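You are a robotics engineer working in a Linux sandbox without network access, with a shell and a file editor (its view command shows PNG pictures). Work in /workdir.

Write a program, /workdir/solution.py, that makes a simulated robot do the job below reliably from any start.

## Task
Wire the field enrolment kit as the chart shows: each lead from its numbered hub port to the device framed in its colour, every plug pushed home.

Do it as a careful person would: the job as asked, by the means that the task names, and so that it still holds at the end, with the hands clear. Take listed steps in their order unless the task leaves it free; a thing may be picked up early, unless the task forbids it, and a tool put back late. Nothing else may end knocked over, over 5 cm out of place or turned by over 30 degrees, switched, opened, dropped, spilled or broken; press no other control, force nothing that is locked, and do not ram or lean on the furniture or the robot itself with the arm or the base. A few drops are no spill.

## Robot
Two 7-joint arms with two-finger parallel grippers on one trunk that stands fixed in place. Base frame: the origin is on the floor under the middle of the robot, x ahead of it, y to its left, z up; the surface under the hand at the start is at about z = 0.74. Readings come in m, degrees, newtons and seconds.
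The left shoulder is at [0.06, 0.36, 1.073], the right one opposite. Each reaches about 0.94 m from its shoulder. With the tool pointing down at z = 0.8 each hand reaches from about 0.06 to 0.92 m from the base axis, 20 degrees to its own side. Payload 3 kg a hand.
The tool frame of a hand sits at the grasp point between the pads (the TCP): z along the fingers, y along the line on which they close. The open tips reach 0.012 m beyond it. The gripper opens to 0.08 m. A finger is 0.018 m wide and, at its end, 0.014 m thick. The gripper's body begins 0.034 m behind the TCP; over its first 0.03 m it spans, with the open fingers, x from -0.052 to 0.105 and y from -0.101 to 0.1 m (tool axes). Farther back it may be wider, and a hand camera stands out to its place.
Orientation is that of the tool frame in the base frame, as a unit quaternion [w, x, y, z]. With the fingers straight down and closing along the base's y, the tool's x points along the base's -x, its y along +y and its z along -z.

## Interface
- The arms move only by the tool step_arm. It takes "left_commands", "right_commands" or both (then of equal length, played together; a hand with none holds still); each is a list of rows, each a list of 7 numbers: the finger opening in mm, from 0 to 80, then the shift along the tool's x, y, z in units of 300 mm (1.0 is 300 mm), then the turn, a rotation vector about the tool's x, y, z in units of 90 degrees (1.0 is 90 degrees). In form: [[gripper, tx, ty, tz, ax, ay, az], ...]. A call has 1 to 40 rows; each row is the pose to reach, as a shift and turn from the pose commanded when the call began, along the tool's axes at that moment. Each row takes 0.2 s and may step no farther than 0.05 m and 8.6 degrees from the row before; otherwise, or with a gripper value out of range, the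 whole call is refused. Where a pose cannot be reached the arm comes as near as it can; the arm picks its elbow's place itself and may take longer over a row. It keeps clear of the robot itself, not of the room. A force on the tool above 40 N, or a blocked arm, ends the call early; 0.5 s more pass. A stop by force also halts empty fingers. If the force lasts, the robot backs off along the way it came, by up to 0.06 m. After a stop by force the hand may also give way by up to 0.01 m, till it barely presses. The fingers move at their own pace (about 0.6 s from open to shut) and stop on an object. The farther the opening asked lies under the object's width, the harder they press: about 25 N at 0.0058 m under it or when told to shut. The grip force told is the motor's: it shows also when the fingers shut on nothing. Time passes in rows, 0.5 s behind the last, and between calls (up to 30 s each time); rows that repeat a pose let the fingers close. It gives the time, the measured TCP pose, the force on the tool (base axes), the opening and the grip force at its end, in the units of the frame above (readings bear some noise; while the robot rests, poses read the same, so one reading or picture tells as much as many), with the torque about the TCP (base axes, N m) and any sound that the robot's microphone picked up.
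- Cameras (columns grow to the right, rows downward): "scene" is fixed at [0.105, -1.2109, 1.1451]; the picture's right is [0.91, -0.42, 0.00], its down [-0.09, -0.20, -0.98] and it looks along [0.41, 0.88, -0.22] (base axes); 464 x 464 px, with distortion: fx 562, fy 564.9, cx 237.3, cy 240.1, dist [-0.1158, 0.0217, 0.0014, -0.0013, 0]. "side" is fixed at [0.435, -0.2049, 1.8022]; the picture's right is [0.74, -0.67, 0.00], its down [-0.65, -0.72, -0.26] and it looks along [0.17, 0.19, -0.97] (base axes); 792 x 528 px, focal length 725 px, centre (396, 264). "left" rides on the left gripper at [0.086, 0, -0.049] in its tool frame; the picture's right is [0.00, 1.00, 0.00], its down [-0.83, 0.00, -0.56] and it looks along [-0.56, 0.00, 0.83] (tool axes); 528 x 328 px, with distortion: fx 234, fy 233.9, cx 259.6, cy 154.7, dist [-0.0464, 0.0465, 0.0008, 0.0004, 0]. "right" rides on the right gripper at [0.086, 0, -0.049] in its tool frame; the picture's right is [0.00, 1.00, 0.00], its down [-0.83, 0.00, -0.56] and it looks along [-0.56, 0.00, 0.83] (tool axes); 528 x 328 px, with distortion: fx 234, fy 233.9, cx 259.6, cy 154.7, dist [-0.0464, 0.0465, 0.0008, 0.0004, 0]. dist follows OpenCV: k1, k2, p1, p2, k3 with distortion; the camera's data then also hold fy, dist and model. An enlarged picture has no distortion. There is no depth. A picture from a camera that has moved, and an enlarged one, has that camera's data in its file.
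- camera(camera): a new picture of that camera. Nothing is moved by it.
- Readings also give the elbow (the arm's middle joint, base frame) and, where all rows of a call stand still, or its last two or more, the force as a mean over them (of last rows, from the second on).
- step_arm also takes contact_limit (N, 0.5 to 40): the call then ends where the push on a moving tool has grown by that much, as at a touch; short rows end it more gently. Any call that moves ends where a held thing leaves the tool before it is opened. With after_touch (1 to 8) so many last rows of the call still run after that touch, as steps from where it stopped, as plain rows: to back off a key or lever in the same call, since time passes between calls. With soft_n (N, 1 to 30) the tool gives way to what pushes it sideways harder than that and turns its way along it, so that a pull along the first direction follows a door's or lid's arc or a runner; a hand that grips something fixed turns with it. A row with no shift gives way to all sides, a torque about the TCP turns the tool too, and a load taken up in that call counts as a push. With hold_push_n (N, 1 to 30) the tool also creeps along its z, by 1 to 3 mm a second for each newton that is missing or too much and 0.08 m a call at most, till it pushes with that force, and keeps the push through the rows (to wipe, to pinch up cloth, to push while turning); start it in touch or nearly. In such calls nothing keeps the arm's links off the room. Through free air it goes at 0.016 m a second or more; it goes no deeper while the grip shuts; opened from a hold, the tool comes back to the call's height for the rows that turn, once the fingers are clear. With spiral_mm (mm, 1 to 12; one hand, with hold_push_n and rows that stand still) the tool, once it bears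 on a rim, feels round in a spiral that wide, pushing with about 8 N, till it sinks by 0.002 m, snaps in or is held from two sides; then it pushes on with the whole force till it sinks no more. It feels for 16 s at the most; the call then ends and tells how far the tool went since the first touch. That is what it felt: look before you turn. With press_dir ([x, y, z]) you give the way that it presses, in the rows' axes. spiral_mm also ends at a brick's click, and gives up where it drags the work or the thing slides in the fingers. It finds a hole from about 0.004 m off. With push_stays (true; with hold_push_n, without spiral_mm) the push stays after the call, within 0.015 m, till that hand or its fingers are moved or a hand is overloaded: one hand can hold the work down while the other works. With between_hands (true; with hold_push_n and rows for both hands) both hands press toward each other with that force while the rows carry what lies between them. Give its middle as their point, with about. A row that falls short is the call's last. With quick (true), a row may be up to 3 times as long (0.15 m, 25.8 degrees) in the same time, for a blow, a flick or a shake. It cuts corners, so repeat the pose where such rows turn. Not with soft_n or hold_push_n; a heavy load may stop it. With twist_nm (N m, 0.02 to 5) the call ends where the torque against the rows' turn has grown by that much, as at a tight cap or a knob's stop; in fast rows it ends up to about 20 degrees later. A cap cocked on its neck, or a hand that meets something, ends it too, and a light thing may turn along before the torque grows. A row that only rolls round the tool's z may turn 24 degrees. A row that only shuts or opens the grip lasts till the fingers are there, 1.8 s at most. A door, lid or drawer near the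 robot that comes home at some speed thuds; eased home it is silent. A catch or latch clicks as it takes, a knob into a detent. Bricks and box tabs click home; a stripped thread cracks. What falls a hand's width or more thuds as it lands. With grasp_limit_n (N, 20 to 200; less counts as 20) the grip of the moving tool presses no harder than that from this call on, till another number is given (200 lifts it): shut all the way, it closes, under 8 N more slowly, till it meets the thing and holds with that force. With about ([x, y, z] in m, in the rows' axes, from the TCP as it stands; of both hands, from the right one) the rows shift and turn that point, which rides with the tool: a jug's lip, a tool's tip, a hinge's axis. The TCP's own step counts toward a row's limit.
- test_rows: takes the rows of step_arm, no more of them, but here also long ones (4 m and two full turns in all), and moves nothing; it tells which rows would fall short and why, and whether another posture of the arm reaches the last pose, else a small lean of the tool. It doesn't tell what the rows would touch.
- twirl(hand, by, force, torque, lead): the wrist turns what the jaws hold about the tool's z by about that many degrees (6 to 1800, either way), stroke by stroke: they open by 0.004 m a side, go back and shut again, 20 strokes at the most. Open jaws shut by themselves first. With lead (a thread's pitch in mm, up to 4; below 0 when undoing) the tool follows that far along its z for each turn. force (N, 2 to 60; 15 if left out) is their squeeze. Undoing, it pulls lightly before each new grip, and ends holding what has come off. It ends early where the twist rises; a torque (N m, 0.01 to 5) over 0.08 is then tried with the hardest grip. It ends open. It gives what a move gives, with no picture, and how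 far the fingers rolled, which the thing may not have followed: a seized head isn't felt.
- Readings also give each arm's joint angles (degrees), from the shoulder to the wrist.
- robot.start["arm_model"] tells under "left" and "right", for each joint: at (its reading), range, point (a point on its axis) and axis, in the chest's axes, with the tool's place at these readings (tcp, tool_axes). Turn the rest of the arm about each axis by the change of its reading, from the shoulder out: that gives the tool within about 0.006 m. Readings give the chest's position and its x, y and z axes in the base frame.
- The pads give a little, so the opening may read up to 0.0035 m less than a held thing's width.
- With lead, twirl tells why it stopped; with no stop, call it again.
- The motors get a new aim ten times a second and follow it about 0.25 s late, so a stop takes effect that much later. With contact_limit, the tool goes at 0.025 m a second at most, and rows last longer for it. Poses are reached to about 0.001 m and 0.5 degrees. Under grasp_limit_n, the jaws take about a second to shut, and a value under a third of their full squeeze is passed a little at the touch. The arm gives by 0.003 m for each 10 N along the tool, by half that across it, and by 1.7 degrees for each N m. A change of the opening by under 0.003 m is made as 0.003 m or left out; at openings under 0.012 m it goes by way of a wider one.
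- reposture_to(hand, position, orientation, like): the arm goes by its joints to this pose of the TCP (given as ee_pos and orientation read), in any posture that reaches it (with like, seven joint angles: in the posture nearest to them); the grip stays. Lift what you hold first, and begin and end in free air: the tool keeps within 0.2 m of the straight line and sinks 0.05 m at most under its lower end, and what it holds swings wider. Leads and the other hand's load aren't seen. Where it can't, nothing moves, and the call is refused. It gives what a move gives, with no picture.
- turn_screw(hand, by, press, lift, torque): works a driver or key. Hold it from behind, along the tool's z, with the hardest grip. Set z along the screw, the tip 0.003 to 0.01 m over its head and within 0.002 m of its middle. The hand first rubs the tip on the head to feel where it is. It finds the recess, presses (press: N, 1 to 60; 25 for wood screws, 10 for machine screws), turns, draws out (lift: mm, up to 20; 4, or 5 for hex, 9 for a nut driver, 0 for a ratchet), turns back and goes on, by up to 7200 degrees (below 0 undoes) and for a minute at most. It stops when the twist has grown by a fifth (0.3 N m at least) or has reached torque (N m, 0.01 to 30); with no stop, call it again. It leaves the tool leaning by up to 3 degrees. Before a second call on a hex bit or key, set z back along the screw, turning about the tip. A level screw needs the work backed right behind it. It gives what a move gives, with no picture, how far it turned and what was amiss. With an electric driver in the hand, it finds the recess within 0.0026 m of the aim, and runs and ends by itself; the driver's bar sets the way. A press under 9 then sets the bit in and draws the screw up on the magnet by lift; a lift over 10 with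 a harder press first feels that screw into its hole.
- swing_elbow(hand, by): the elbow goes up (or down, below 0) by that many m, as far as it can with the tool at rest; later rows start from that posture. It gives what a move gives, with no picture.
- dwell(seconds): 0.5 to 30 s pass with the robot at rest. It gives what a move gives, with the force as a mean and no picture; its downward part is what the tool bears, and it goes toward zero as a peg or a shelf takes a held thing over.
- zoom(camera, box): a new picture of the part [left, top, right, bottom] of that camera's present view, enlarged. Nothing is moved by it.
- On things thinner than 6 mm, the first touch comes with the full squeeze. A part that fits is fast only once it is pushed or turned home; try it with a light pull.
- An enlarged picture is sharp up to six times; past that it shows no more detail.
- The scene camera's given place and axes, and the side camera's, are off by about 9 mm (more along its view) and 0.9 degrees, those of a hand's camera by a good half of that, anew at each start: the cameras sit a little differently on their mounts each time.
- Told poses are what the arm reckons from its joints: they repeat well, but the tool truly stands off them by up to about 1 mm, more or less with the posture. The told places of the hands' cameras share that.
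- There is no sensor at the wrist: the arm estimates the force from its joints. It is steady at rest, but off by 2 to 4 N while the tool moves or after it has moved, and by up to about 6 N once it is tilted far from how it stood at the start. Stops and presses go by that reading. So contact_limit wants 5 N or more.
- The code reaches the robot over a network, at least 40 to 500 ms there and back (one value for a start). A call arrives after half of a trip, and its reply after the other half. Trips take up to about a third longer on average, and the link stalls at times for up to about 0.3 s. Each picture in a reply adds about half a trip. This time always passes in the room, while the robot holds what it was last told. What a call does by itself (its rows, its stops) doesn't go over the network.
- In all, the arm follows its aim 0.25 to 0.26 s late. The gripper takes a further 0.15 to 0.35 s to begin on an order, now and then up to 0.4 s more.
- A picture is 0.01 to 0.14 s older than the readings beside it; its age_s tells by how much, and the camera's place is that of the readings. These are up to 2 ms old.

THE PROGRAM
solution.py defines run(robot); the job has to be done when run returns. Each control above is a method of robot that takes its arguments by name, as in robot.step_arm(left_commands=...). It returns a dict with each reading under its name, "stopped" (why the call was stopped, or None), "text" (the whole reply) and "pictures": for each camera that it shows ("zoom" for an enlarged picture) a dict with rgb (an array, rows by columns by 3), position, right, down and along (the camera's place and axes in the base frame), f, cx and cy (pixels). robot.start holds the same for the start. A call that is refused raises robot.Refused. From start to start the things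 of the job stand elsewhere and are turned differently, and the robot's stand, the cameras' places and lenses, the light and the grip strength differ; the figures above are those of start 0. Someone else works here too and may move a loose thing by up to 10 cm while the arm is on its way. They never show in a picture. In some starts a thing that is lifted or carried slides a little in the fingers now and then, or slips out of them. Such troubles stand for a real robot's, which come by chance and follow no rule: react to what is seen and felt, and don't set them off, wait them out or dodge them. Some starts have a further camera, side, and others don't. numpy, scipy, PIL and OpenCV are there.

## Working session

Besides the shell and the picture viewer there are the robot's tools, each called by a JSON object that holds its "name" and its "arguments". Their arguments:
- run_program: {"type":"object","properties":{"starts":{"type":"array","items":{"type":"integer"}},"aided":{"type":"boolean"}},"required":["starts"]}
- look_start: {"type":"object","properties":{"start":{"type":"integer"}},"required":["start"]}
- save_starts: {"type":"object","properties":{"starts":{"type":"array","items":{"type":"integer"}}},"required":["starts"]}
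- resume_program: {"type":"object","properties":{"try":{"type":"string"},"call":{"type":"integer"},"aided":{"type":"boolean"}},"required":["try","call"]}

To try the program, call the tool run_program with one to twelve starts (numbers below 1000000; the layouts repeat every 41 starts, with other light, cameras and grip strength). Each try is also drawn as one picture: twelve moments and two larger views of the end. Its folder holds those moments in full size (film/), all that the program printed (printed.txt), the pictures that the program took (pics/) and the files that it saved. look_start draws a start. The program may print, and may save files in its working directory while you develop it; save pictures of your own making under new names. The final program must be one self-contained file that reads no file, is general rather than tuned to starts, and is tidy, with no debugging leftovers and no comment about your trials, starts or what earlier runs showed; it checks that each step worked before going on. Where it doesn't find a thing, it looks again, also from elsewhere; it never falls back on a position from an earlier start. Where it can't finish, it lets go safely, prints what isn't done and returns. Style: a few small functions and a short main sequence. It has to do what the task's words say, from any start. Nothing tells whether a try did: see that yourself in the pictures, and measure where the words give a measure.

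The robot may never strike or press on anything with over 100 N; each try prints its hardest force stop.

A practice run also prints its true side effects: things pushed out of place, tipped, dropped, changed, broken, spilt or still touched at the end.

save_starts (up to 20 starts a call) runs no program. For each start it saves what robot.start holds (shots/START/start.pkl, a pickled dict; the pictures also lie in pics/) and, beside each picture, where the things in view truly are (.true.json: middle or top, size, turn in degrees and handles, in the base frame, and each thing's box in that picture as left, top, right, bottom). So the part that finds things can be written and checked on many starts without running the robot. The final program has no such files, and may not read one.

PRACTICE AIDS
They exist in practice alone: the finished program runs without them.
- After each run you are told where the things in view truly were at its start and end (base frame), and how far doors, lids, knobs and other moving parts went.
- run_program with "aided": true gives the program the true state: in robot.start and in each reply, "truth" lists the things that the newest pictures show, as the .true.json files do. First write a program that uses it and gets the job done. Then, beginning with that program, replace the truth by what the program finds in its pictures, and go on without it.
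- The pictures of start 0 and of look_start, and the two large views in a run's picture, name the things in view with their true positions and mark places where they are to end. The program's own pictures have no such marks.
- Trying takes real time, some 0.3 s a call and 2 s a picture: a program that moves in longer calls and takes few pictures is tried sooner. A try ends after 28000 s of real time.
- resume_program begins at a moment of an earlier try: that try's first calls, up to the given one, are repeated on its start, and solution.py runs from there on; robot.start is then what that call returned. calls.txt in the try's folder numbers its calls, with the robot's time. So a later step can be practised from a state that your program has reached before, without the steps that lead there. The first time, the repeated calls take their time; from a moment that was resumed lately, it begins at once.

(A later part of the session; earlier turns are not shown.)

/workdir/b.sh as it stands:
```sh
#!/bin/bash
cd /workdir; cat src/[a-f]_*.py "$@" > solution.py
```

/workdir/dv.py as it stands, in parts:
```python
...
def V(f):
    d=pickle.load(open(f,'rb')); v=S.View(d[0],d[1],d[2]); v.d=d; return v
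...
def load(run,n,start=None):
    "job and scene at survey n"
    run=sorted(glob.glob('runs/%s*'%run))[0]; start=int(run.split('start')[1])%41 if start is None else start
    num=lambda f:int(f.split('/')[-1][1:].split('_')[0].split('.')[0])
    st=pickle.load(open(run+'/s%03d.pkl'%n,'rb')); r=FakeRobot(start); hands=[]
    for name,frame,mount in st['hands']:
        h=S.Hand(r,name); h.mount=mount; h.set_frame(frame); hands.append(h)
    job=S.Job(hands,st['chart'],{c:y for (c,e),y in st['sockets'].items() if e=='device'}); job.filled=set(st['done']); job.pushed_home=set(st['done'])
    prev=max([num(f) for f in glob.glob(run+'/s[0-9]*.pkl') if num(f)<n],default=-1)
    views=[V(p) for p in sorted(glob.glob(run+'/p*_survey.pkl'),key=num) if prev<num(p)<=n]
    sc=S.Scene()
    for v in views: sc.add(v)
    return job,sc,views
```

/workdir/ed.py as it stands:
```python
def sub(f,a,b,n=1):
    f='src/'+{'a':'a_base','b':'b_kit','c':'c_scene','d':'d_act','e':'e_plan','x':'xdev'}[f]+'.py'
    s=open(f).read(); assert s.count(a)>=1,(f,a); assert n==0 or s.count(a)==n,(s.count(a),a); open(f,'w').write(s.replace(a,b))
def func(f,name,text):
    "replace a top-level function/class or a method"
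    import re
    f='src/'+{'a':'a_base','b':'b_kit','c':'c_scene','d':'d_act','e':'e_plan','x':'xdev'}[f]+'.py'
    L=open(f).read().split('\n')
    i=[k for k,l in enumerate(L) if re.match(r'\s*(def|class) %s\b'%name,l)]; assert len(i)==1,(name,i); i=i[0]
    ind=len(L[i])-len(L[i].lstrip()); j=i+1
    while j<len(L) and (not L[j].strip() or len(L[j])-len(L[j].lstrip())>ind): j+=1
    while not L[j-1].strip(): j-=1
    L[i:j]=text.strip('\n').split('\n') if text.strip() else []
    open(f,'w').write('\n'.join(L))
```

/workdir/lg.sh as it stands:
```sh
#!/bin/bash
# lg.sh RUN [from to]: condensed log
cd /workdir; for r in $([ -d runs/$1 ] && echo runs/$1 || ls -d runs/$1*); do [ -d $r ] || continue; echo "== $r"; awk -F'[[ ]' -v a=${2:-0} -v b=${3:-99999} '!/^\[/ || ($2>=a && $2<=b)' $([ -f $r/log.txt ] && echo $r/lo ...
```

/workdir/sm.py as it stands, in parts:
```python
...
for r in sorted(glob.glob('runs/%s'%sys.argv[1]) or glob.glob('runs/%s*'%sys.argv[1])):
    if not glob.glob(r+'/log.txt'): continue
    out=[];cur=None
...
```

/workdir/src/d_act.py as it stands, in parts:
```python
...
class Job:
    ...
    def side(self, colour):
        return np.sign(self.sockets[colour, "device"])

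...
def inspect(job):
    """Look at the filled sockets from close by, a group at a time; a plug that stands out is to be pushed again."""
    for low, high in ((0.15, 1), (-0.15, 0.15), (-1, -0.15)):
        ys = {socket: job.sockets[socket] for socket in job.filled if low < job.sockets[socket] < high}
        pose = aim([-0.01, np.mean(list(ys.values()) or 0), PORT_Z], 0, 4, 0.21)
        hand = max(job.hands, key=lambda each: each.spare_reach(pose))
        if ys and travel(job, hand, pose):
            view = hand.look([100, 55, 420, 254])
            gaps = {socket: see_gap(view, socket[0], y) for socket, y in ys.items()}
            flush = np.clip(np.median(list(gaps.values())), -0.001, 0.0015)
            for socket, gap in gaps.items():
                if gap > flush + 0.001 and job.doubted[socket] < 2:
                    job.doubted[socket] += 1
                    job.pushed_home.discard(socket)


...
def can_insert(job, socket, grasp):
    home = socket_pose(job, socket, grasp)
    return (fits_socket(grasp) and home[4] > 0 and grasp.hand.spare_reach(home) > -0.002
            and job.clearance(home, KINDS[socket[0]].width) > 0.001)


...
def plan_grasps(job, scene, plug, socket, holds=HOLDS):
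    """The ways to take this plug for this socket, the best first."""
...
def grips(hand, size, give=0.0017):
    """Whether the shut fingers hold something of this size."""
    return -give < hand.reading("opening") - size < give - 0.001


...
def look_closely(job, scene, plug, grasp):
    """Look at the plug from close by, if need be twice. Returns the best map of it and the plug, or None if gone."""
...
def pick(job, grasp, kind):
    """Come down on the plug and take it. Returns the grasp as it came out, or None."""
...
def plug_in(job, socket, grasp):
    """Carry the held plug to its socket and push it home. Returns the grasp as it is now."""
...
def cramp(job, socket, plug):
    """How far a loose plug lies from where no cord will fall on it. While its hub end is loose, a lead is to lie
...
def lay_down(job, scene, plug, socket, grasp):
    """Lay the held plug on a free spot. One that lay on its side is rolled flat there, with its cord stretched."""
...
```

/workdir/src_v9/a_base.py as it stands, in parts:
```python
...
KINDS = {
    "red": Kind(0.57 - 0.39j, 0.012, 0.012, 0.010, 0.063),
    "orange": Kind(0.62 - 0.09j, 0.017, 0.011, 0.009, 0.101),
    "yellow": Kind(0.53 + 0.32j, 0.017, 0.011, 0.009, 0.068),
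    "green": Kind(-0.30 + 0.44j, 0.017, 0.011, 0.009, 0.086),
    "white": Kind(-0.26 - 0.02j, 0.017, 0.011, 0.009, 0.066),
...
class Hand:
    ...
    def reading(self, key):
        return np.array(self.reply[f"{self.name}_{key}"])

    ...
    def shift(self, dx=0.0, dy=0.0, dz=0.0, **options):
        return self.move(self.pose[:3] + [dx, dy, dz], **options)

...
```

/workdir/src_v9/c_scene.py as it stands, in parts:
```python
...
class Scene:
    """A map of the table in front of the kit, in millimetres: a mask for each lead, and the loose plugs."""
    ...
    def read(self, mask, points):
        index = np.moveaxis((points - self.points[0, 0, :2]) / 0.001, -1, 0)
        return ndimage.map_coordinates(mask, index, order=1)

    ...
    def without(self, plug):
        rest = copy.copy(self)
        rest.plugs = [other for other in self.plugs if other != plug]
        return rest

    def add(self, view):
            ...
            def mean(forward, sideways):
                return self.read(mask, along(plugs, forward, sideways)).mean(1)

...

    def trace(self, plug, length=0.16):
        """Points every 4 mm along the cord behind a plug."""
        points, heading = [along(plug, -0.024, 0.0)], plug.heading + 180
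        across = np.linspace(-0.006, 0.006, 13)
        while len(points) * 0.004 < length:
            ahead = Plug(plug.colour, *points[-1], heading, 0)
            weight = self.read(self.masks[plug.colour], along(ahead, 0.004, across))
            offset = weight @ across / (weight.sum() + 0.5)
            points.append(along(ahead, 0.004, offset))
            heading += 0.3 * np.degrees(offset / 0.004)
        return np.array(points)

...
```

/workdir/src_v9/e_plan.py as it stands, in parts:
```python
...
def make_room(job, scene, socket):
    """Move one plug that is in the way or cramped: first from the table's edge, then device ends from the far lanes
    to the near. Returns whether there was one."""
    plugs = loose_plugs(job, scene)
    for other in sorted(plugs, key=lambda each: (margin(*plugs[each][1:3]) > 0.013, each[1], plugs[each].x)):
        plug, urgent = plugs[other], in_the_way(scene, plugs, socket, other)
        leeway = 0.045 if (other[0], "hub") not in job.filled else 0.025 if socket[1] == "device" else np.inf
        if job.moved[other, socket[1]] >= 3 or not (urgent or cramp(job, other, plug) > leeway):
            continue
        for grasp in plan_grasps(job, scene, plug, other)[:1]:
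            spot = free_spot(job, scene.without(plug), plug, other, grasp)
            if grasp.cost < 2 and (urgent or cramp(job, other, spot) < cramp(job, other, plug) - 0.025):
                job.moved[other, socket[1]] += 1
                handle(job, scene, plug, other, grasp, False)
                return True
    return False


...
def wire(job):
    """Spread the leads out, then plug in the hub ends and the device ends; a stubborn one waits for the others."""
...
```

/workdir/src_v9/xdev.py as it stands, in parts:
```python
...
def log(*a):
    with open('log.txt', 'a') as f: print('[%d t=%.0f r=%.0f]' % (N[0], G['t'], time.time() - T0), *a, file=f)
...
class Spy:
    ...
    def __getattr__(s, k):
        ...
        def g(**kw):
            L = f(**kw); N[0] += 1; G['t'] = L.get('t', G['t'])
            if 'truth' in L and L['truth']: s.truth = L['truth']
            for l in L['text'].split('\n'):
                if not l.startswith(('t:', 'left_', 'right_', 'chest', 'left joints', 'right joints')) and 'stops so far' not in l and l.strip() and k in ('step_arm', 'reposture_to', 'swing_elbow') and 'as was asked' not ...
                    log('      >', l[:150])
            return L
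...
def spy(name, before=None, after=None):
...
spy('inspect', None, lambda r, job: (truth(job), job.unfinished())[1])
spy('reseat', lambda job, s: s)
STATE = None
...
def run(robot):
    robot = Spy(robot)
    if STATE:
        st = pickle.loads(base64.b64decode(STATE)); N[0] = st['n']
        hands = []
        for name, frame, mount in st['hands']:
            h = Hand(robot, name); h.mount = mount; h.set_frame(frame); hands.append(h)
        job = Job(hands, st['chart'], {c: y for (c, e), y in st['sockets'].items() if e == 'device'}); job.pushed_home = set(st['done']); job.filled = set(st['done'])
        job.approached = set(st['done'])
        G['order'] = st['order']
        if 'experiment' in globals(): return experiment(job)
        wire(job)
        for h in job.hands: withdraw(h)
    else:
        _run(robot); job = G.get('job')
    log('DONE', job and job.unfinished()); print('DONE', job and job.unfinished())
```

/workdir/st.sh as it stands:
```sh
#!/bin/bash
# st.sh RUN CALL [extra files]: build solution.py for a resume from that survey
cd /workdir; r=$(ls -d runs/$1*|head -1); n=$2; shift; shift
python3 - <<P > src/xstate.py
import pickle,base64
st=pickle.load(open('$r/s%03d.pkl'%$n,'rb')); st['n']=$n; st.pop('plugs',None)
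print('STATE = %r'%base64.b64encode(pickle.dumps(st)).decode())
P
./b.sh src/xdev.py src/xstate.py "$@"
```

View /workdir/v/m.png

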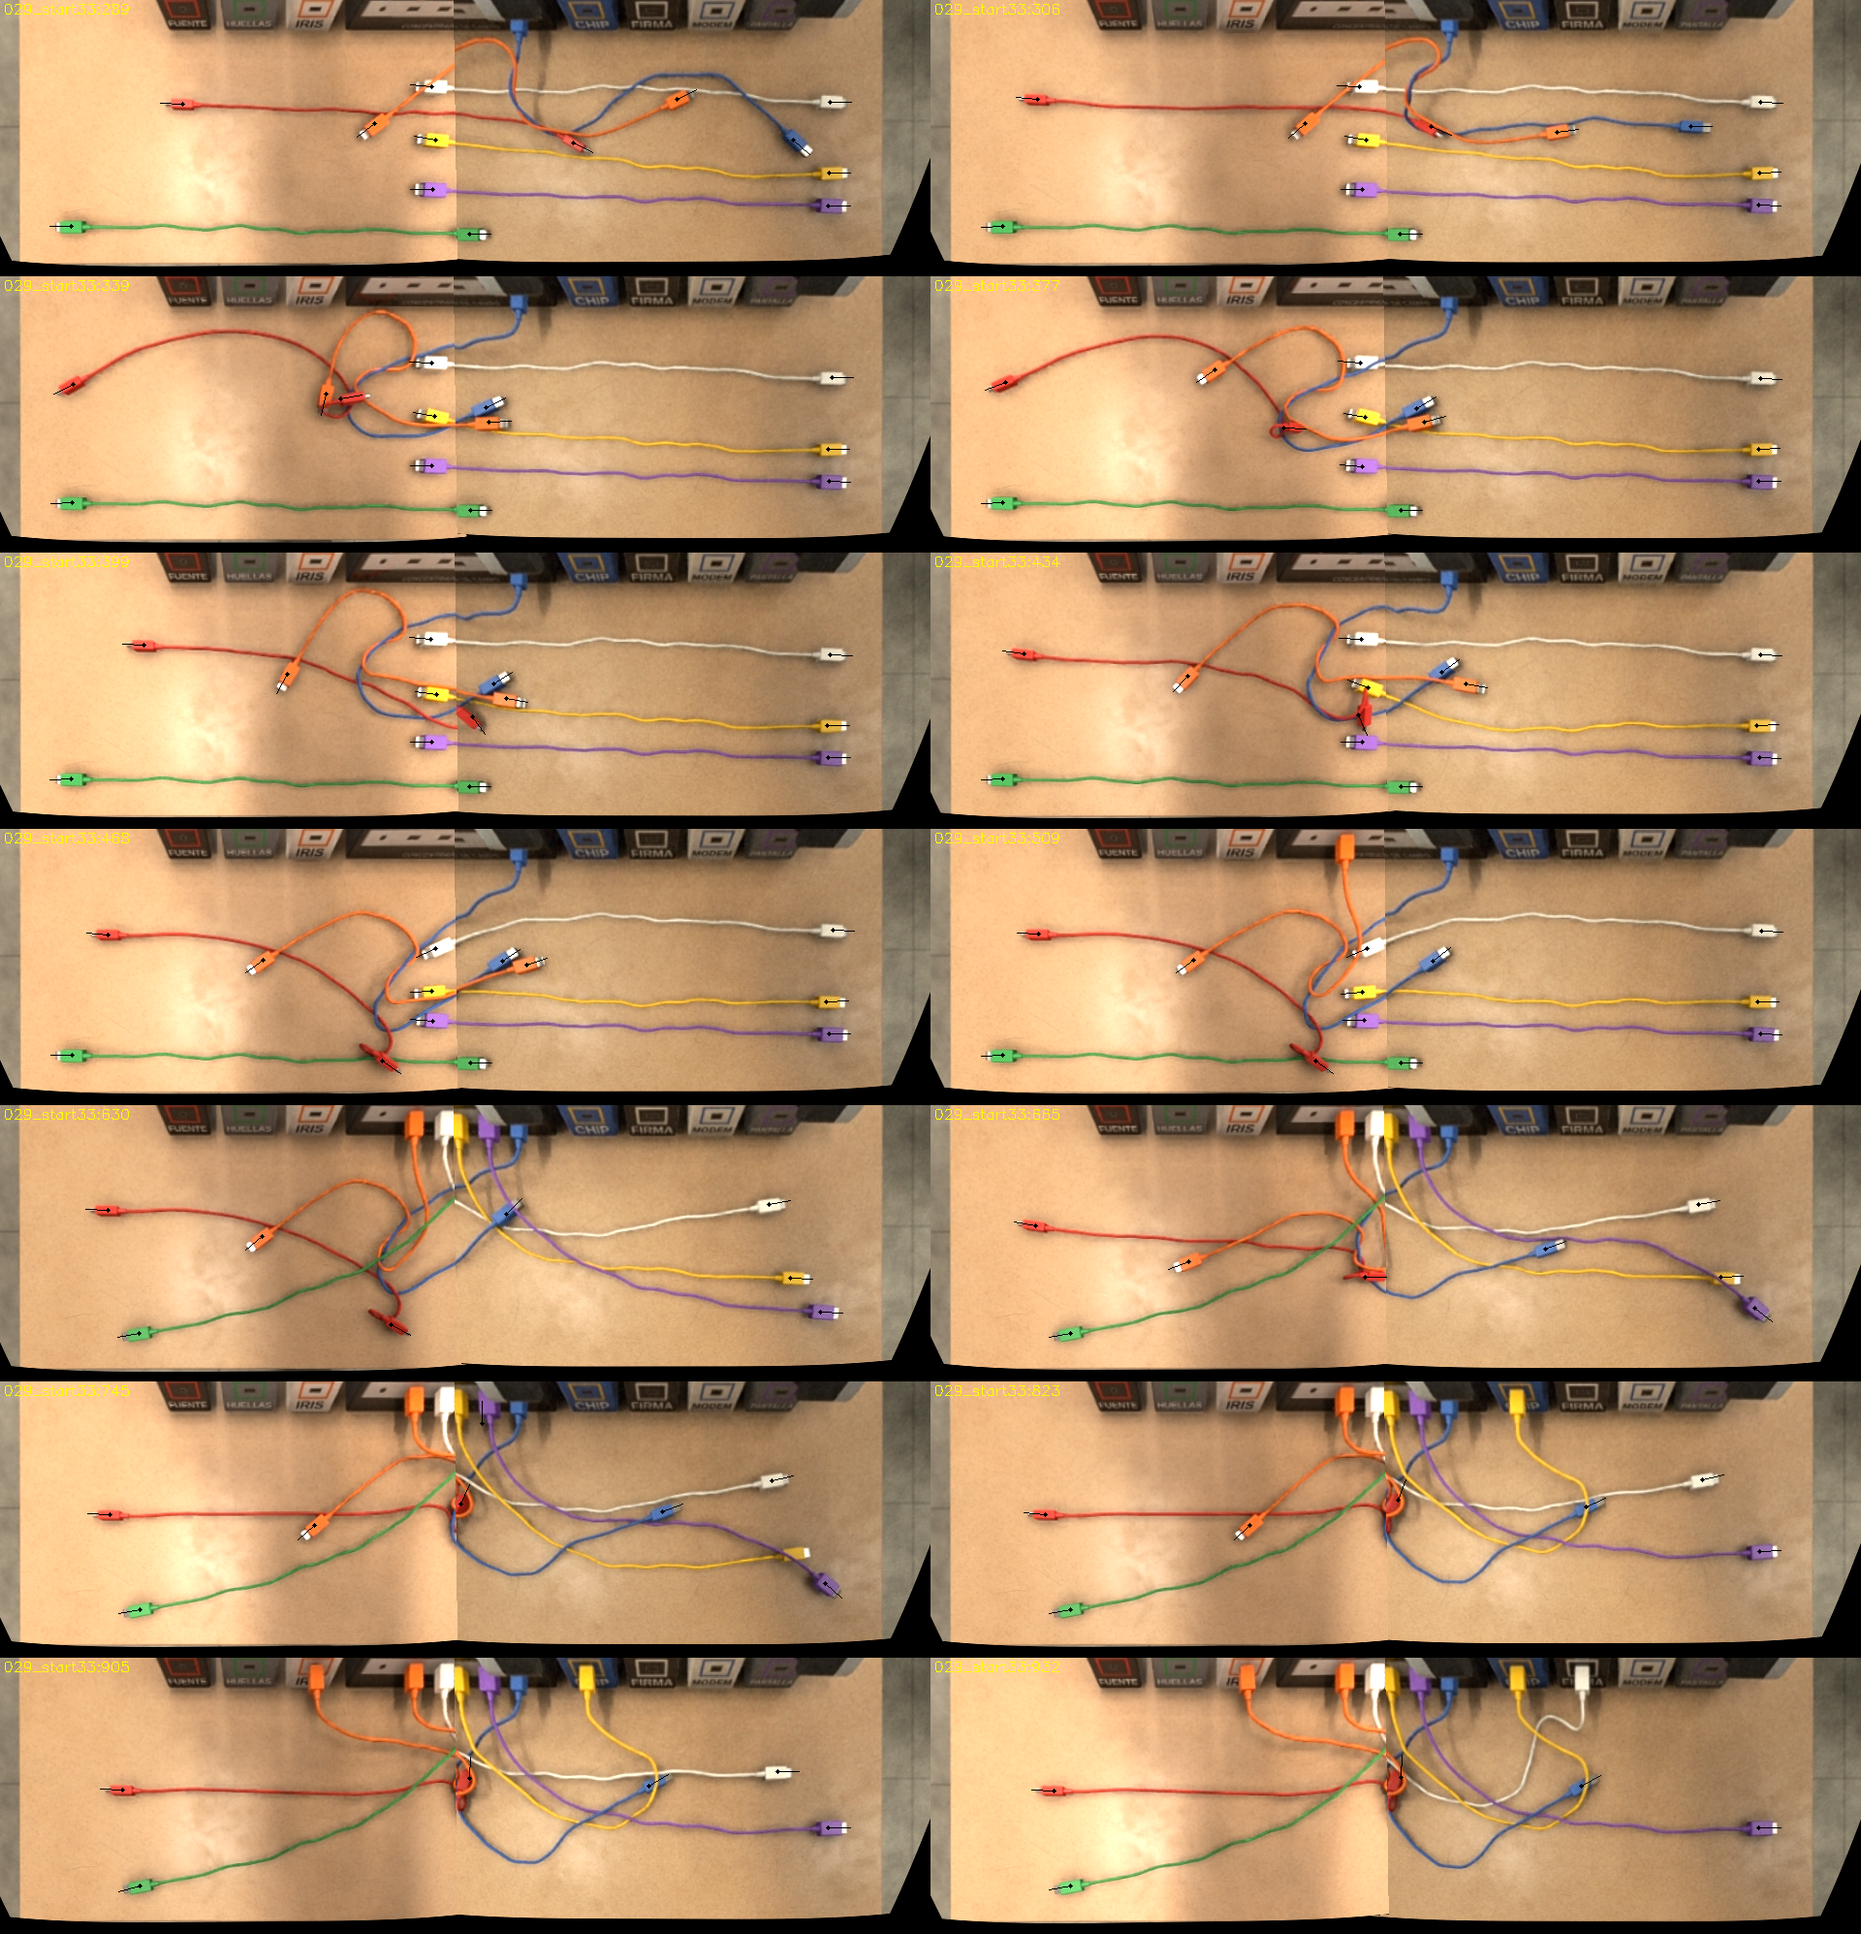

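```bash
cd /workdir && cat > t_cpl.py <<'E'
"spread drags: contact with other leads before, and how far these were dragged along"
from dv import *
import re,sys
num=lambda f:int(f.split('/')[-1][1:].split('_')[0].split('.')[0])
SIDE={c:1 if c in('red','green','orange') else -1 for c in S.KINDS}; out=[]
for run in sorted(glob.glob('runs/02[89]_start*')):
    ss=sorted(map(num,glob.glob(run+'/s[0-9]*.pkl')))
    for m in re.finditer(r'\[(\d+) .*\] handle (\w+)\(.* device .*ASIDE',open(run+'/log.txt').read()):
        n=int(m[1]); col=[c for c in S.KINDS if c.startswith(m[2])][0]
        if n not in ss or n==ss[-1]: continue
        a,b=(pickle.load(open(run+'/s%03d.pkl'%k,'rb')) for k in (n,ss[ss.index(n)+1]))
        if (col,'hub') in a['done']: continue
        prev=max([k for k in ss if k<n],default=-1); sc=S.Scene(); sc.find_plugs=lambda *a:[]
        for p in sorted(glob.glob(run+'/p*_survey.pkl'),key=num):
            if prev<num(p)<=n: sc.add(V(p))
        near=cv2.dilate(np.uint8(sc.masks[col]>.5),np.ones((9,9)))
        for c in S.KINDS:
            ya,yb=([p[2] for p in s['plugs'] if p[0]==c] for s in (a,b))
            if c==col or len(ya)<2 or len(yb)<2: continue
            dev=lambda ys:max(y*SIDE[c] for y in ys)
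            out.append((run[5:],n,col,c,SIDE[c]*SIDE[col],int((near*(sc.masks[c]>.5)).any(0).sum()),round(1e3*dev(ya)),round(1e3*(dev(yb)-dev(ya)))))
pickle.dump(out,open('/tmp/cpl.pkl','wb'))
print(len(out))
for o in sorted(out,key=lambda o:-o[5]):
    if o[4]<0 and (o[5]>70 or o[7]<-50): print(*o)
E
python3 t_cpl.py; python3 - <<'E'
import glob,re,numpy as np,collections
C=collections.Counter()
for f in sorted(glob.glob('/workdir/runs/02[4-9]*/log.txt')):
    for m in re.finditer(r'\] pick \w \(\S+ \S+ (\S+) \S+ (\S+) \S+\) b(\S+) s(\S+)',open(f).read()):
        z,p,b,s=map(float,m.groups()); h=z-12*np.cos(np.radians(p))-9*np.sin(np.radians(p))
        C[f.split('/')[3][:3],'ends' if abs(s)==90 else 'cord' if b>15 else 'high' if h>3 else 'low']+=1
print(sorted(C.items()))
E
```

```text
1488
029_start46 55 green purple -1 335 520 -287
029_start46 108 green purple -1 296 496 -250
029_start46 90 green purple -1 294 519 -23
029_start46 72 purple green -1 281 526 -284
029_start46 125 purple green -1 280 522 -244
029_start60 61 red purple -1 232 266 0
029_start68 109 orange blue -1 229 476 -3
028_start19 68 red purple -1 218 267 0
029_start33 146 blue red -1 217 318 -11
029_start60 80 purple red -1 207 473 -1
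029_start41 159 orange white -1 196 523 -134
029_start42 103 yellow red -1 193 475 -17
029_start33 189 blue orange -1 192 521 -239
028_start24 79 yellow orange -1 188 369 -2
029_start42 103 yellow orange -1 187 250 1
029_start46 55 green blue -1 183 196 0
028_start19 84 purple red -1 182 520 -15
029_start41 177 white orange -1 182 520 -125
028_start30 34 green purple -1 181 241 -41
029_start33 146 blue orange -1 180 520 -247
029_start41 194 orange white -1 174 522 -123
029_start46 37 purple green -1 174 189 -47
029_start41 212 white orange -1 173 521 -123
029_start41 246 orange white -1 171 522 -119
029_start46 108 green blue -1 170 196 0
029_start46 90 green blue -1 169 198 -2
029_start46 275 blue green -1 168 279 0
029_start33 94 orange blue -1 166 273 -151
029_start41 142 white orange -1 160 357 -2
029_start46 295 blue green -1 159 279 0
029_start46 213 blue green -1 154 279 1
029_start33 129 orange blue -1 149 474 -248
029_start33 111 blue red -1 148 311 -21
029_start44 216 white red -1 147 459 -1
028_start15 176 red purple -1 133 521 1
028_start26 50 purple green -1 130 523 -1
029_start35 68 purple green -1 130 521 -24
028_start31 267 orange yellow -1 127 493 -1
028_start15 96 white red -1 122 165 -20
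029_start33 164 orange blue -1 120 473 -244
028_start15 162 blue red -1 116 411 0
028_start15 132 blue red -1 108 521 -108
029_start33 111 blue orange -1 107 519 -251
028_start15 146 blue red -1 106 412 -1
028_start26 64 yellow orange -1 105 355 1
029_start33 56 purple red -1 97 193 2
029_start33 129 orange purple -1 97 520 0
029_start41 90 green purple -1 96 521 -18
028_start15 176 red blue -1 95 439 -85
028_start24 181 yellow orange -1 94 522 -38
028_start23 68 purple green -1 93 521 -20
028_start27 106 white orange -1 93 519 -43
029_start36 79 green purple -1 92 522 -23
029_start34 134 red white -1 91 526 -1
028_start24 167 orange yellow -1 90 499 -29
029_start33 189 blue red -1 90 323 -7
029_start60 294 white orange -1 88 522 0
028_start27 90 orange blue -1 87 522 -38
029_start33 214 red blue -1 86 474 -56
028_start30 76 red yellow -1 81 520 -23
028_start27 163 orange white -1 80 506 -21
029_start33 94 orange purple -1 79 520 0
029_start33 164 orange purple -1 79 520 0
029_start44 181 white red -1 78 477 -18
029_start34 56 green purple -1 76 522 -23
028_start30 104 orange yellow -1 73 496 1
028_start30 160 orange yellow -1 72 497 0
028_start30 195 orange yellow -1 71 497 0
029_start68 109 orange purple -1 71 519 0
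029_start68 215 orange yellow -1 46 515 -51
028_start17 104 orange yellow -1 34 521 -51
029_start41 37 purple red -1 17 192 -82
028_start30 118 blue orange -1 10 521 -61
028_start15 112 red blue -1 0 409 -91
[(('026', 'ends'), 1), (('026', 'low'), 6), (('027', 'cord'), 24), (('027', 'ends'), 63), (('027', 'high'), 109), (('027', 'low'), 180), (('028', 'cord'), 10), (('028', 'ends'), 63), (('028', 'high'), 74), (('028', 'low'), 212), (('029', 'cord'), 18), (('029', 'ends'), 76), (('029', 'high'), 87), (('029', 'low'), 201)]
```

```bash
cd /workdir && python3 - <<'E'
import glob,re,numpy as np,collections
R=[]
for f in sorted(glob.glob('/workdir/runs/02[7-9]*/log.txt')):
    T=''.join(l for l in open(f) if 'head pan' not in l)
    for blk in T.split('] handle ')[1:]:
        m=re.search(r'\] pick \w \(\S+ \S+ (\S+) \S+ (\S+) \S+\) b(\S+) s(\S+) c(\S+)',blk)
        if not m: continue
        z,p,b,s,c=map(float,m.groups()); h=z-12*np.cos(np.radians(p))-9*np.sin(np.radians(p))
        if s%180 or b>15: continue
        mv=re.findall(r'at \(\S+ \S+ (\S+) .*?F \[\s*(\S+)\s+(\S+)\s+(\S+?)\s*\] op (\S+) ?(STOP)?',blk[m.end():].split('pick ->')[0])
        if not mv: continue
        held=re.findall(r'lift (\S+) tilt (\S+)',blk)
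        R.append((h>3,float(mv[0][0])-z,float(mv[0][3]),bool(mv[0][5]),'pick -> ok' in blk,'plug_in (' in blk,'plug_in -> True' in blk,len(held),float(held[0][1]) if held else np.nan,float(mv[-1][0])-z))
R=np.array(R,float)
for hi in (0,1):
    r=R[R[:,0]==hi]; print('high' if hi else 'low',len(r),'dz',np.percentile(r[:,1],[5,25,50,75,95]).round(1),'dz shut',np.percentile(r[:,9],[5,25,50,75,95]).round(1),'Fz',np.percentile(r[:,2],[5,50,95]),'stop',r[:,3].mean().round(2),'ok',r[:,4].mean().round(3),'ins',r[:,5].sum(),r[:,6].sum(),'first go',((r[:,7]==1)&(r[:,6]==1)).sum(),'tilt',np.nanpercentile(r[:,8],[5,25,50,75,95]))
E
python3 - <<'E'
import glob,re
for f in sorted(glob.glob('/workdir/runs/029*/log.txt')):
    T=[l for l in open(f) if 'head pan' not in l]; cur=[]
    for l in T:
        m=re.search(r'see_gap -> (\w+) (\S+) gap (\S+)',l)
        if m: cur.append('%s%s'%(m[1][0],m[3]))
        elif 'TRUTH' in l: tr=re.findall(r'(\w\w\w)\((\S+) (\S+)',l)
        elif 'inspect ->' in l: print(f.split('/')[3][4:],' '.join(cur),'|',re.sub(r"[\[\]'(),]",'',l.split('->')[1]).strip()); cur=[]
E
```

```text
low 584 dz [-0.4 -0.1  0.1  0.4  0.7] dz shut [-0.4 -0.1  0.1  0.4  0.7] Fz [-2.  1.  3.] stop 0.02 ok 0.991 ins 382.0 353.0 first go 343 tilt [-2.  0.  0.  0.  3.]
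high 252 dz [-0.3  0.1  0.4  0.6  2.2] dz shut [-0.2  0.1  0.4  0.6  2.2] Fz [-1.  1.  4.] stop 0.05 ok 0.972 ins 156.0 145.0 first go 139 tilt [-4. -1.  0.  1.  7.]
start34 g0.8 r1.4 o1.1 p2.2 y0.9 w2.0 g1.2 r1.1 o0.9 b1.1 p1.5 y1.1 w0.9 b1.1 | purple hub
start34 g1.0 r1.4 o1.3 p1.7 y1.1 w2.1 g1.0 r1.1 o1.1 b1.3 p1.3 y0.9 w0.9 b1.4 | 
start35 o0.5 g0.4 r1.5 b1.0 g2.1 r2.1 p1.4 y2.3 w0.8 o0.7 y0.5 w0.4 b0.5 p0.5 | 
start36 r0.9 g0.8 o0.9 p1.2 g0.7 b0.8 o0.5 w0.7 y1.7 r0.5 p1.6 b1.8 w0.9 y1.0 | 
start41 r1.0 g0.4 o1.3 p1.4 b1.0 y1.0 g1.0 w1.4 o1.1 r0.8 p1.3 b1.1 y0.8 w0.7 | 
start42 r0.8 o0.9 g0.9 o1.4 g0.7 y0.9 p1.0 b1.0 r1.7 w0.6 w1.1 y1.8 p1.0 b0.7 | 
start44 g0.8 r1.7 o0.8 o0.7 g1.9 p1.3 b1.3 w1.4 r0.9 y0.7 p1.3 w1.3 b1.2 y1.2 | 
start45 r0.4 g0.4 o1.5 y0.6 b0.9 r1.9 w0.9 g0.9 p0.8 o0.7 w1.0 p1.6 y1.9 b1.1 | orange device
start45 r0.6 g0.5 o0.7 y0.8 b0.8 r2.2 w1.0 g1.2 p1.4 o1.1 w1.4 p2.0 y2.4 b1.4 | red hub
start45 r0.7 g0.8 o0.8 y0.5 b0.9 r1.0 w0.8 g0.9 p1.1 o0.7 w1.1 p1.7 y2.2 b0.9 | 
start46 g1.6 r1.4 o1.8 w1.5 y1.9 g1.6 r1.0 b1.4 o1.0 p1.7 w0.4 y0.4 b1.2 p0.9 | 
start52 r0.9 o1.0 g0.8 w2.4 r2.0 y1.0 o1.0 p1.7 g0.9 b1.1 y1.2 p1.1 b1.1 w1.1 | white hub
start52 r0.9 o0.9 g0.9 w1.4 r2.0 y1.0 o1.3 p1.7 g1.0 b1.1 y1.6 p1.4 b1.2 w1.3 | 
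start60 g0.5 o0.5 r1.6 w1.0 g1.1 r2.4 y1.5 b2.4 o1.1 p1.5 y0.5 b0.4 p1.3 w0.7 | red device
start60 g0.5 o0.4 r0.1 w0.9 g0.9 r1.8 y1.0 b2.4 o0.6 p1.1 y0.7 b0.8 p2.0 w0.8 | blue hub purple device
start60 g0.2 o0.3 r0.3 w0.9 g0.9 r2.0 y1.0 b0.7 o0.9 p0.9 y-0.1 b0.3 p0.6 w0.4 | red hub
start60 g0.6 o0.3 r0.3 w0.6 g0.7 r0.9 y1.2 b0.9 o1.0 p1.3 y0.2 b0.3 p0.6 w0.8 | 
start68 r0.4 g0.5 o1.9 o0.8 y0.8 p2.2 r1.0 g0.8 b1.3 w0.9 y1.1 p1.5 w1.0 b2.5 | purple hub blue device orange device
start68 r0.4 g0.5 o0.5 o1.0 y0.7 p1.7 r1.3 g1.2 b1.3 w0.9 y1.0 p1.5 w0.9 b1.3 | 
```

```bash
cd /workdir && cat > e9.py <<'E'
from ed import *
sub('d','flush = np.clip(np.median(list(gaps.values())), -0.001, 0.0015)','flush = np.clip(np.percentile(list(gaps.values()), 30), 0, 0.001)')
sub('c','''    def trace(self''','''    def beside(self, colour, other):
        """The length over which two leads run side by side."""
        return 0.001 * (cv2.dilate(self.masks[colour], np.ones((9, 9))) * self.masks[other] > 0.3).any(0).sum()

    def trace(self''')
func('e','handle','''
def take(job, scene, plug, socket, planned):
    """Look closely at a plug and pick it up. Returns the plug as seen there, and the grasp or None."""
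    close, seen = look_closely(job, scene, plug, planned)
    grasp = seen and min(plan_grasps(job, close, seen, socket), default=None,
                         key=lambda each: each.cost + 0.2 * (each.hand is not planned.hand))
    chosen, tried = grasp or planned, job.tried[socket]
    tried[chosen.hand, chosen.back, chosen.spin] += 1
    job.pushed_home.discard(socket)
    grasp = grasp and pick(job, grasp, KINDS[plug.colour])
    for hold in tried if grasp else ():
        tried[hold] /= 2
    return seen, grasp


def handle(job, scene, plug, socket, planned, insert):
    """Take a plug and plug it in if that is asked and the hold allows it; else lay it where it is easier to take."""
    seen, grasp = take(job, scene, plug, socket, planned)
    if grasp and insert and grips(grasp.hand, KINDS[plug.colour].width) and can_insert(job, socket, grasp):
        grasp = plug_in(job, socket, grasp)
    if grasp and socket not in job.pushed_home and grasp.hand.reading("opening") > 0.002:
        lay_down(job, scene.without(plug), seen, socket, grasp)


def twisted_with(job, scene, plugs, socket):
    """For a lead that has been spread out and dragged back, the device socket of the lead that did it; else None."""
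    beside = {other: scene.beside(socket[0], other[0]) for other, plug in plugs.items()
              if other[1] == "device" and job.side(socket[0]) * plug.y < -0.4}
    again = socket[1] == "device" and job.moved[socket, "hub"] > 1 and cramp(job, socket, plugs[socket]) > 0.07
    return max(beside, key=beside.get) if again and len(job.hands) > 1 and max([0, *beside.values()]) > 0.05 else None


def pull_apart(job, scene, plugs, socket, other):
    """Move one plug while the other hand keeps another on the table, so that their cords slide out of each other."""
    ways, free = plan_grasps(job, scene, plugs[other], other), copy.copy(job)
    held = take(job, scene, plugs[other], other, ways[0])[1] if ways else None
    free.hands = [hand for hand in job.hands if not held or hand is not held.hand]
    for grasp in plan_grasps(free, scene, plugs[socket], socket)[:1]:
        handle(free, scene, plugs[socket], socket, grasp, False)
    if held:
        held.hand.shift(grip=1000 * held.opening + 4, hold=3)
        held.hand.shift(dz=0.06)
''')
sub('e','''                handle(job, scene, plug, other, grasp, False)
                return True''','''                partner = twisted_with(job, scene, plugs, other)
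                if partner:
                    pull_apart(job, scene, plugs, other, partner)
                else:
                    handle(job, scene, plug, other, grasp, False)
                return True''')
sub('x',"spy('reseat'","spy('pull_apart', lambda job, sc, plugs, a, b: (a, b))\nspy('reseat'")
sub('x',"('t:', 'left_',","('t:', 'head pan', 'left_',")
sub('x',"        G['order'] = st['order']\n","        G['order'] = st['order']; job.moved.update(globals().get('MOVED', {}))\n")
E
python3 e9.py; cat > src/xexp.py <<'E'
MOVED = {(('orange', 'device'), 'hub'): 1, (('blue', 'device'), 'hub'): 1}
LIMIT = 1500
E
./st.sh 029_start33 129 src/xexp.py; python3 -c "import solution"; sed -n 125,131p runs/029_start33/calls.txt
```

```text
125 369.2 s step_arm
126 369.7 s camera
127 374.4 s step_arm
128 377.3 s step_arm
129 377.8 s camera
130 384.4 s step_arm
131 384.8 s zoom
```

{"name": "resume_program", "arguments": {"try": "029_start33", "call": 129, "aided": true}}

```text
start 33: the program crashed; ended at 1149 s after 289 calls; force stops 0; side effects: none; picture: runs/030_start33/film.png
truly, at the start (base frame, m): red lead middle [0.652, -0.076, 0.743]; red plug middle [0.693, 0.194, 0.746], turned -9.0 degrees; red plug middle [0.61, -0.346, 0.746], turned 171.0 degrees; green lead middle [0.452, 0.087, 0.743]; green plug middle [0.451, 0.36, 0.745], turned 0.0 degrees; green plug middle [0.452, -0.185, 0.745], turned -180.0 degrees; orange lead middle [0.644, -0.103, 0.743]; orange plug middle [0.619, 0.168, 0.745], turned 5.0 degrees; orange plug middle [0.668, -0.374, 0.745], turned -175.0 degrees; yellow lead middle [0.592, 0.012, 0.743]; yellow plug middle [0.595, 0.284, 0.745], turned 0.0 degrees; yellow plug middle [0.59, -0.261,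 0.745], turned 180.0 degrees; white lead middle [0.683, 0.088, 0.743]; white plug middle [0.66, 0.359, 0.745], turned 5.0 degrees; white plug middle [0.706, -0.184, 0.745], turned -175.0 degrees; blue lead middle [0.645, 0.0, 0.743]
truly, at the end (base frame, m): red lead middle [0.617, 0.308, 0.75]; red plug middle [0.648, 0.57, 0.746], turned -16.0 degrees; red plug middle [0.718, 0.114, 0.78], turned -90.0 degrees; green lead middle [0.459, 0.247, 0.743]; green plug middle [0.463, 0.519, 0.745], turned -1.0 degrees; green plug middle [0.453, -0.026, 0.745], turned 179.0 degrees; orange lead middle [0.563, 0.223, 0.743]; orange plug middle [0.555, 0.494, 0.745], turned -173.0 degrees; orange plug middle [0.544, -0.048, 0.745], turned 0.0 degrees; yellow lead middle [0.554, -0.249, 0.743]; yellow plug middle [0.576, 0.022, 0.745], turned -2.0 degrees; yellow plug middle [0.536, -0.521, 0.745], turned -179.0 degrees; white lead middle [0.617, -0.251, 0.743]; white plug middle [0.625, 0.015, 0.745], turned -21.0 degrees; white plug middle [0.626, -0.52, 0.745], turned 176.0 degrees; blue lead middle [0.581, -0.277, 0.75]
Traceback (most recent call last):
  File "solution.py", line 1360, in run
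    wire(job)
    ~~~~^^^^^
  File "solution.py", line 1217, in wire
    scene = survey(job)
  File "solution.py", line 1308, in g
    if name == 'survey' and time.time() - T0 > LIMIT: raise a[0].hands[0].robot.Refused('dev time limit')
                                                      ^^^^^^^^^^^^^^^^^^^^^^^^^^^^^^^^^^^^^^^^^^^^^^^^^^^
Refused: dev time limit
```

```bash
cd /workdir && python3 - <<'E'
from ed import *
sub('x','''        wire(job)
''','''        with contextlib.suppress(robot.Refused): wire(job)
''')
E
python3 sm.py 030_start33 | cut -c1-150; W=200 ./lg.sh 030_start33 135 175; python3 ends.py 0.75 $(for f in runs/030_start33/s[0-9]*.pkl; do n=${f##*/s}; echo 030_start33:$((10#${n%.pkl})); done)
```

```text
== runs/030_start33 14 attempts; real 1560 s
   142 ora(-136 269 89) dev A l p14 b10 s0 op16.2 lay-154,520,93
   161 whi(-27 -186 -84) dev A r p25 b0 s90 op28.8 lay-100,-520,-92
   187 red(-11 351 65) dev A l p14 b96 s-35 op2.5 lay-100,475,86
   204 ora(-160 591 93) dev A NOLOOK l p23 b7 s0 op16.2 lay-163,520,94 l p25 b0 s-90 op28.8
   231 blu(-142 -378 -95) dev A r p14 b10 s0 op14.2 lay-154,-475,-91
   250 red(-32 454 57) dev A l p25 b0 s-90 op28.8 lay-100,490,85
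   267 red(-141 -46 -107) hub  l p14 b6 s0 op11.2 h0.8/-2 IN
   291 blu(-138 68 102) hub  r p14 b6 s0 op14.2 h0.5/-2 IN
   315 ora(-143 -5 -105) hub  r p25 b0 s-90 MISS0.0
   331 whi(-107 33 90) hub A r p14 b6 s0 op16.2 lay-109,-30,75
   349 whi(-99 -573 -95) dev A r p14 b6 s0 op16.2 lay-109,-520,-90
   366 ora(-145 -5 -104) hub  l p14 b60 s0 op2.5 lay-118,74,-83
   383 ora(-112 74 -79) hub  r p28 b10 s0 op10.4 lay-190,-149,-90(side)
   401 ora(-189 -146 -89) hub  l p14 b6 s0 op10.4 lay-190,-45,-92(side) rolled-1
== runs/030_start33
[136 493] survey -> 14: red(-32 290 65 0.98) whi(-73 361 95 0.90) blu(-110 70 81 0.79) ora(-136 269 89 1.00) yel(-153 20 80 1.00) pur(-221 26 89 1.00) gre(-271 521 88 0.95) whi(-27 -184 -84 0.90) ora(
[136 493] work_order -> ora red blu pur yel whi gre
[136 494] free_spot -> ('ora(-145 520 93 0.00)', 'dry')
[136 494] pull_apart (('orange', 'device'), ('blue', 'device'))
[138 499] look_closely -> blu(-144 -475 -91 1.00)
[138 499] pick r (-144 -469.3 14.8 -91 14 0) b6 s0 c-0.02
[141 503] r to (-144 -469.3 14.8 -91 14 0) at (-143.8 -469.6 14.4 -91 14 0.2) F [-1. 1. 0.] op 19.8 
[142 505] r to (-143.9 -469.4 14.7) at (-143.7 -469.7 14.6 -91 14 0.2) F [-0. 1. 0.] op 14.2 
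[142 505] pick -> ok
[142 505] handle ora(-136 269 89 1.00) device l (-136.2 259 14.8 89 14 0) b10 s0 c0.09 ASIDE
[144 513] look_closely -> ora(-137 270 93 1.00)
[144 513] pick l (-136.5 260 14.8 93 14 0) b10 s0 c0.09
[147 521] l to (-136.5 260 14.8 93 14 0) at (-135.9 260 14.9 93.1 14.2 0) F [ 2. -0. 0.] op 21.6 
[148 523] l to (-136.2 260 14.9) at (-136 260.2 14.9 92.5 14.1 0) F [ 1. -0. 0.] op 16.2 
[148 523] pick -> ok
[148 523] lay_down ora(-137 270 93 1.00)
[148 524] free_spot -> ('ora(-154 520 93 0.00)', False)
[149 586] l to (-153.4 510 44.9 93.2 14.1 0) at (-152.7 509.9 44.1 93 14.1 0.1) F [ 1. -3. -2.] op 16.2 
[150 596] l to (-153.2 510 14.9) at (-152.3 510.5 15 93 14.2 0) F [ 0. -1. 0.] op 16.2 
[161 625] survey -> 14: red(-13 339 59 0.93) ora(-153 519 92 1.00) yel(-156 21 90 1.00) blu(-158 68 114 0.86) ora(-127 -23 -65 0.69) red(-148 -159 -89 0.91)
[161 625] work_order -> red blu ora pur yel whi gre
[161 626] free_spot -> ('whi(-100 -520 -92 0.00)', 'dry')
[161 626] handle whi(-27 -186 -84 0.89) device r (-34.6 -187.1 20.6 6 25 0) b0 s90 c0.83 ASIDE
[164 635] look_closely -> whi(-27 -184 -85 0.95)
[164 635] pick r (-35.3 -184.3 20.6 5 25 0) b0 s90 c0.83
[167 640] r to (-35.3 -184.3 20.6 5 25 0) at (-35.3 -184.1 20.7 4.9 24.8 -0) F [0. 0. 0.] op 37.3 
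[168 642] r to (-35.3 -184.2 20.7) at (-35.3 -184.1 20.6 4.9 24.8 -0) F [-0. -0. 1.] op 28.8 
[168 642] pick -> ok
[168 642] lay_down whi(-27 -184 -85 0.95)
[168 643] free_spot -> ('whi(-100 -520 -92 0.00)', False)
[169 703] r to (-108 -519.7 50.6 -1.8 24.8 0) at (-108.2 -519.3 51.3 -1.6 24.7 -0.2) F [-0. 2. -1.] op 28.8 
[170 710] r to (-108.1 -519.6 20.6) at (-108.3 -520 20.8 -1.6 24.7 -0.4) F [0. 1. 0.] op 28.8 
```

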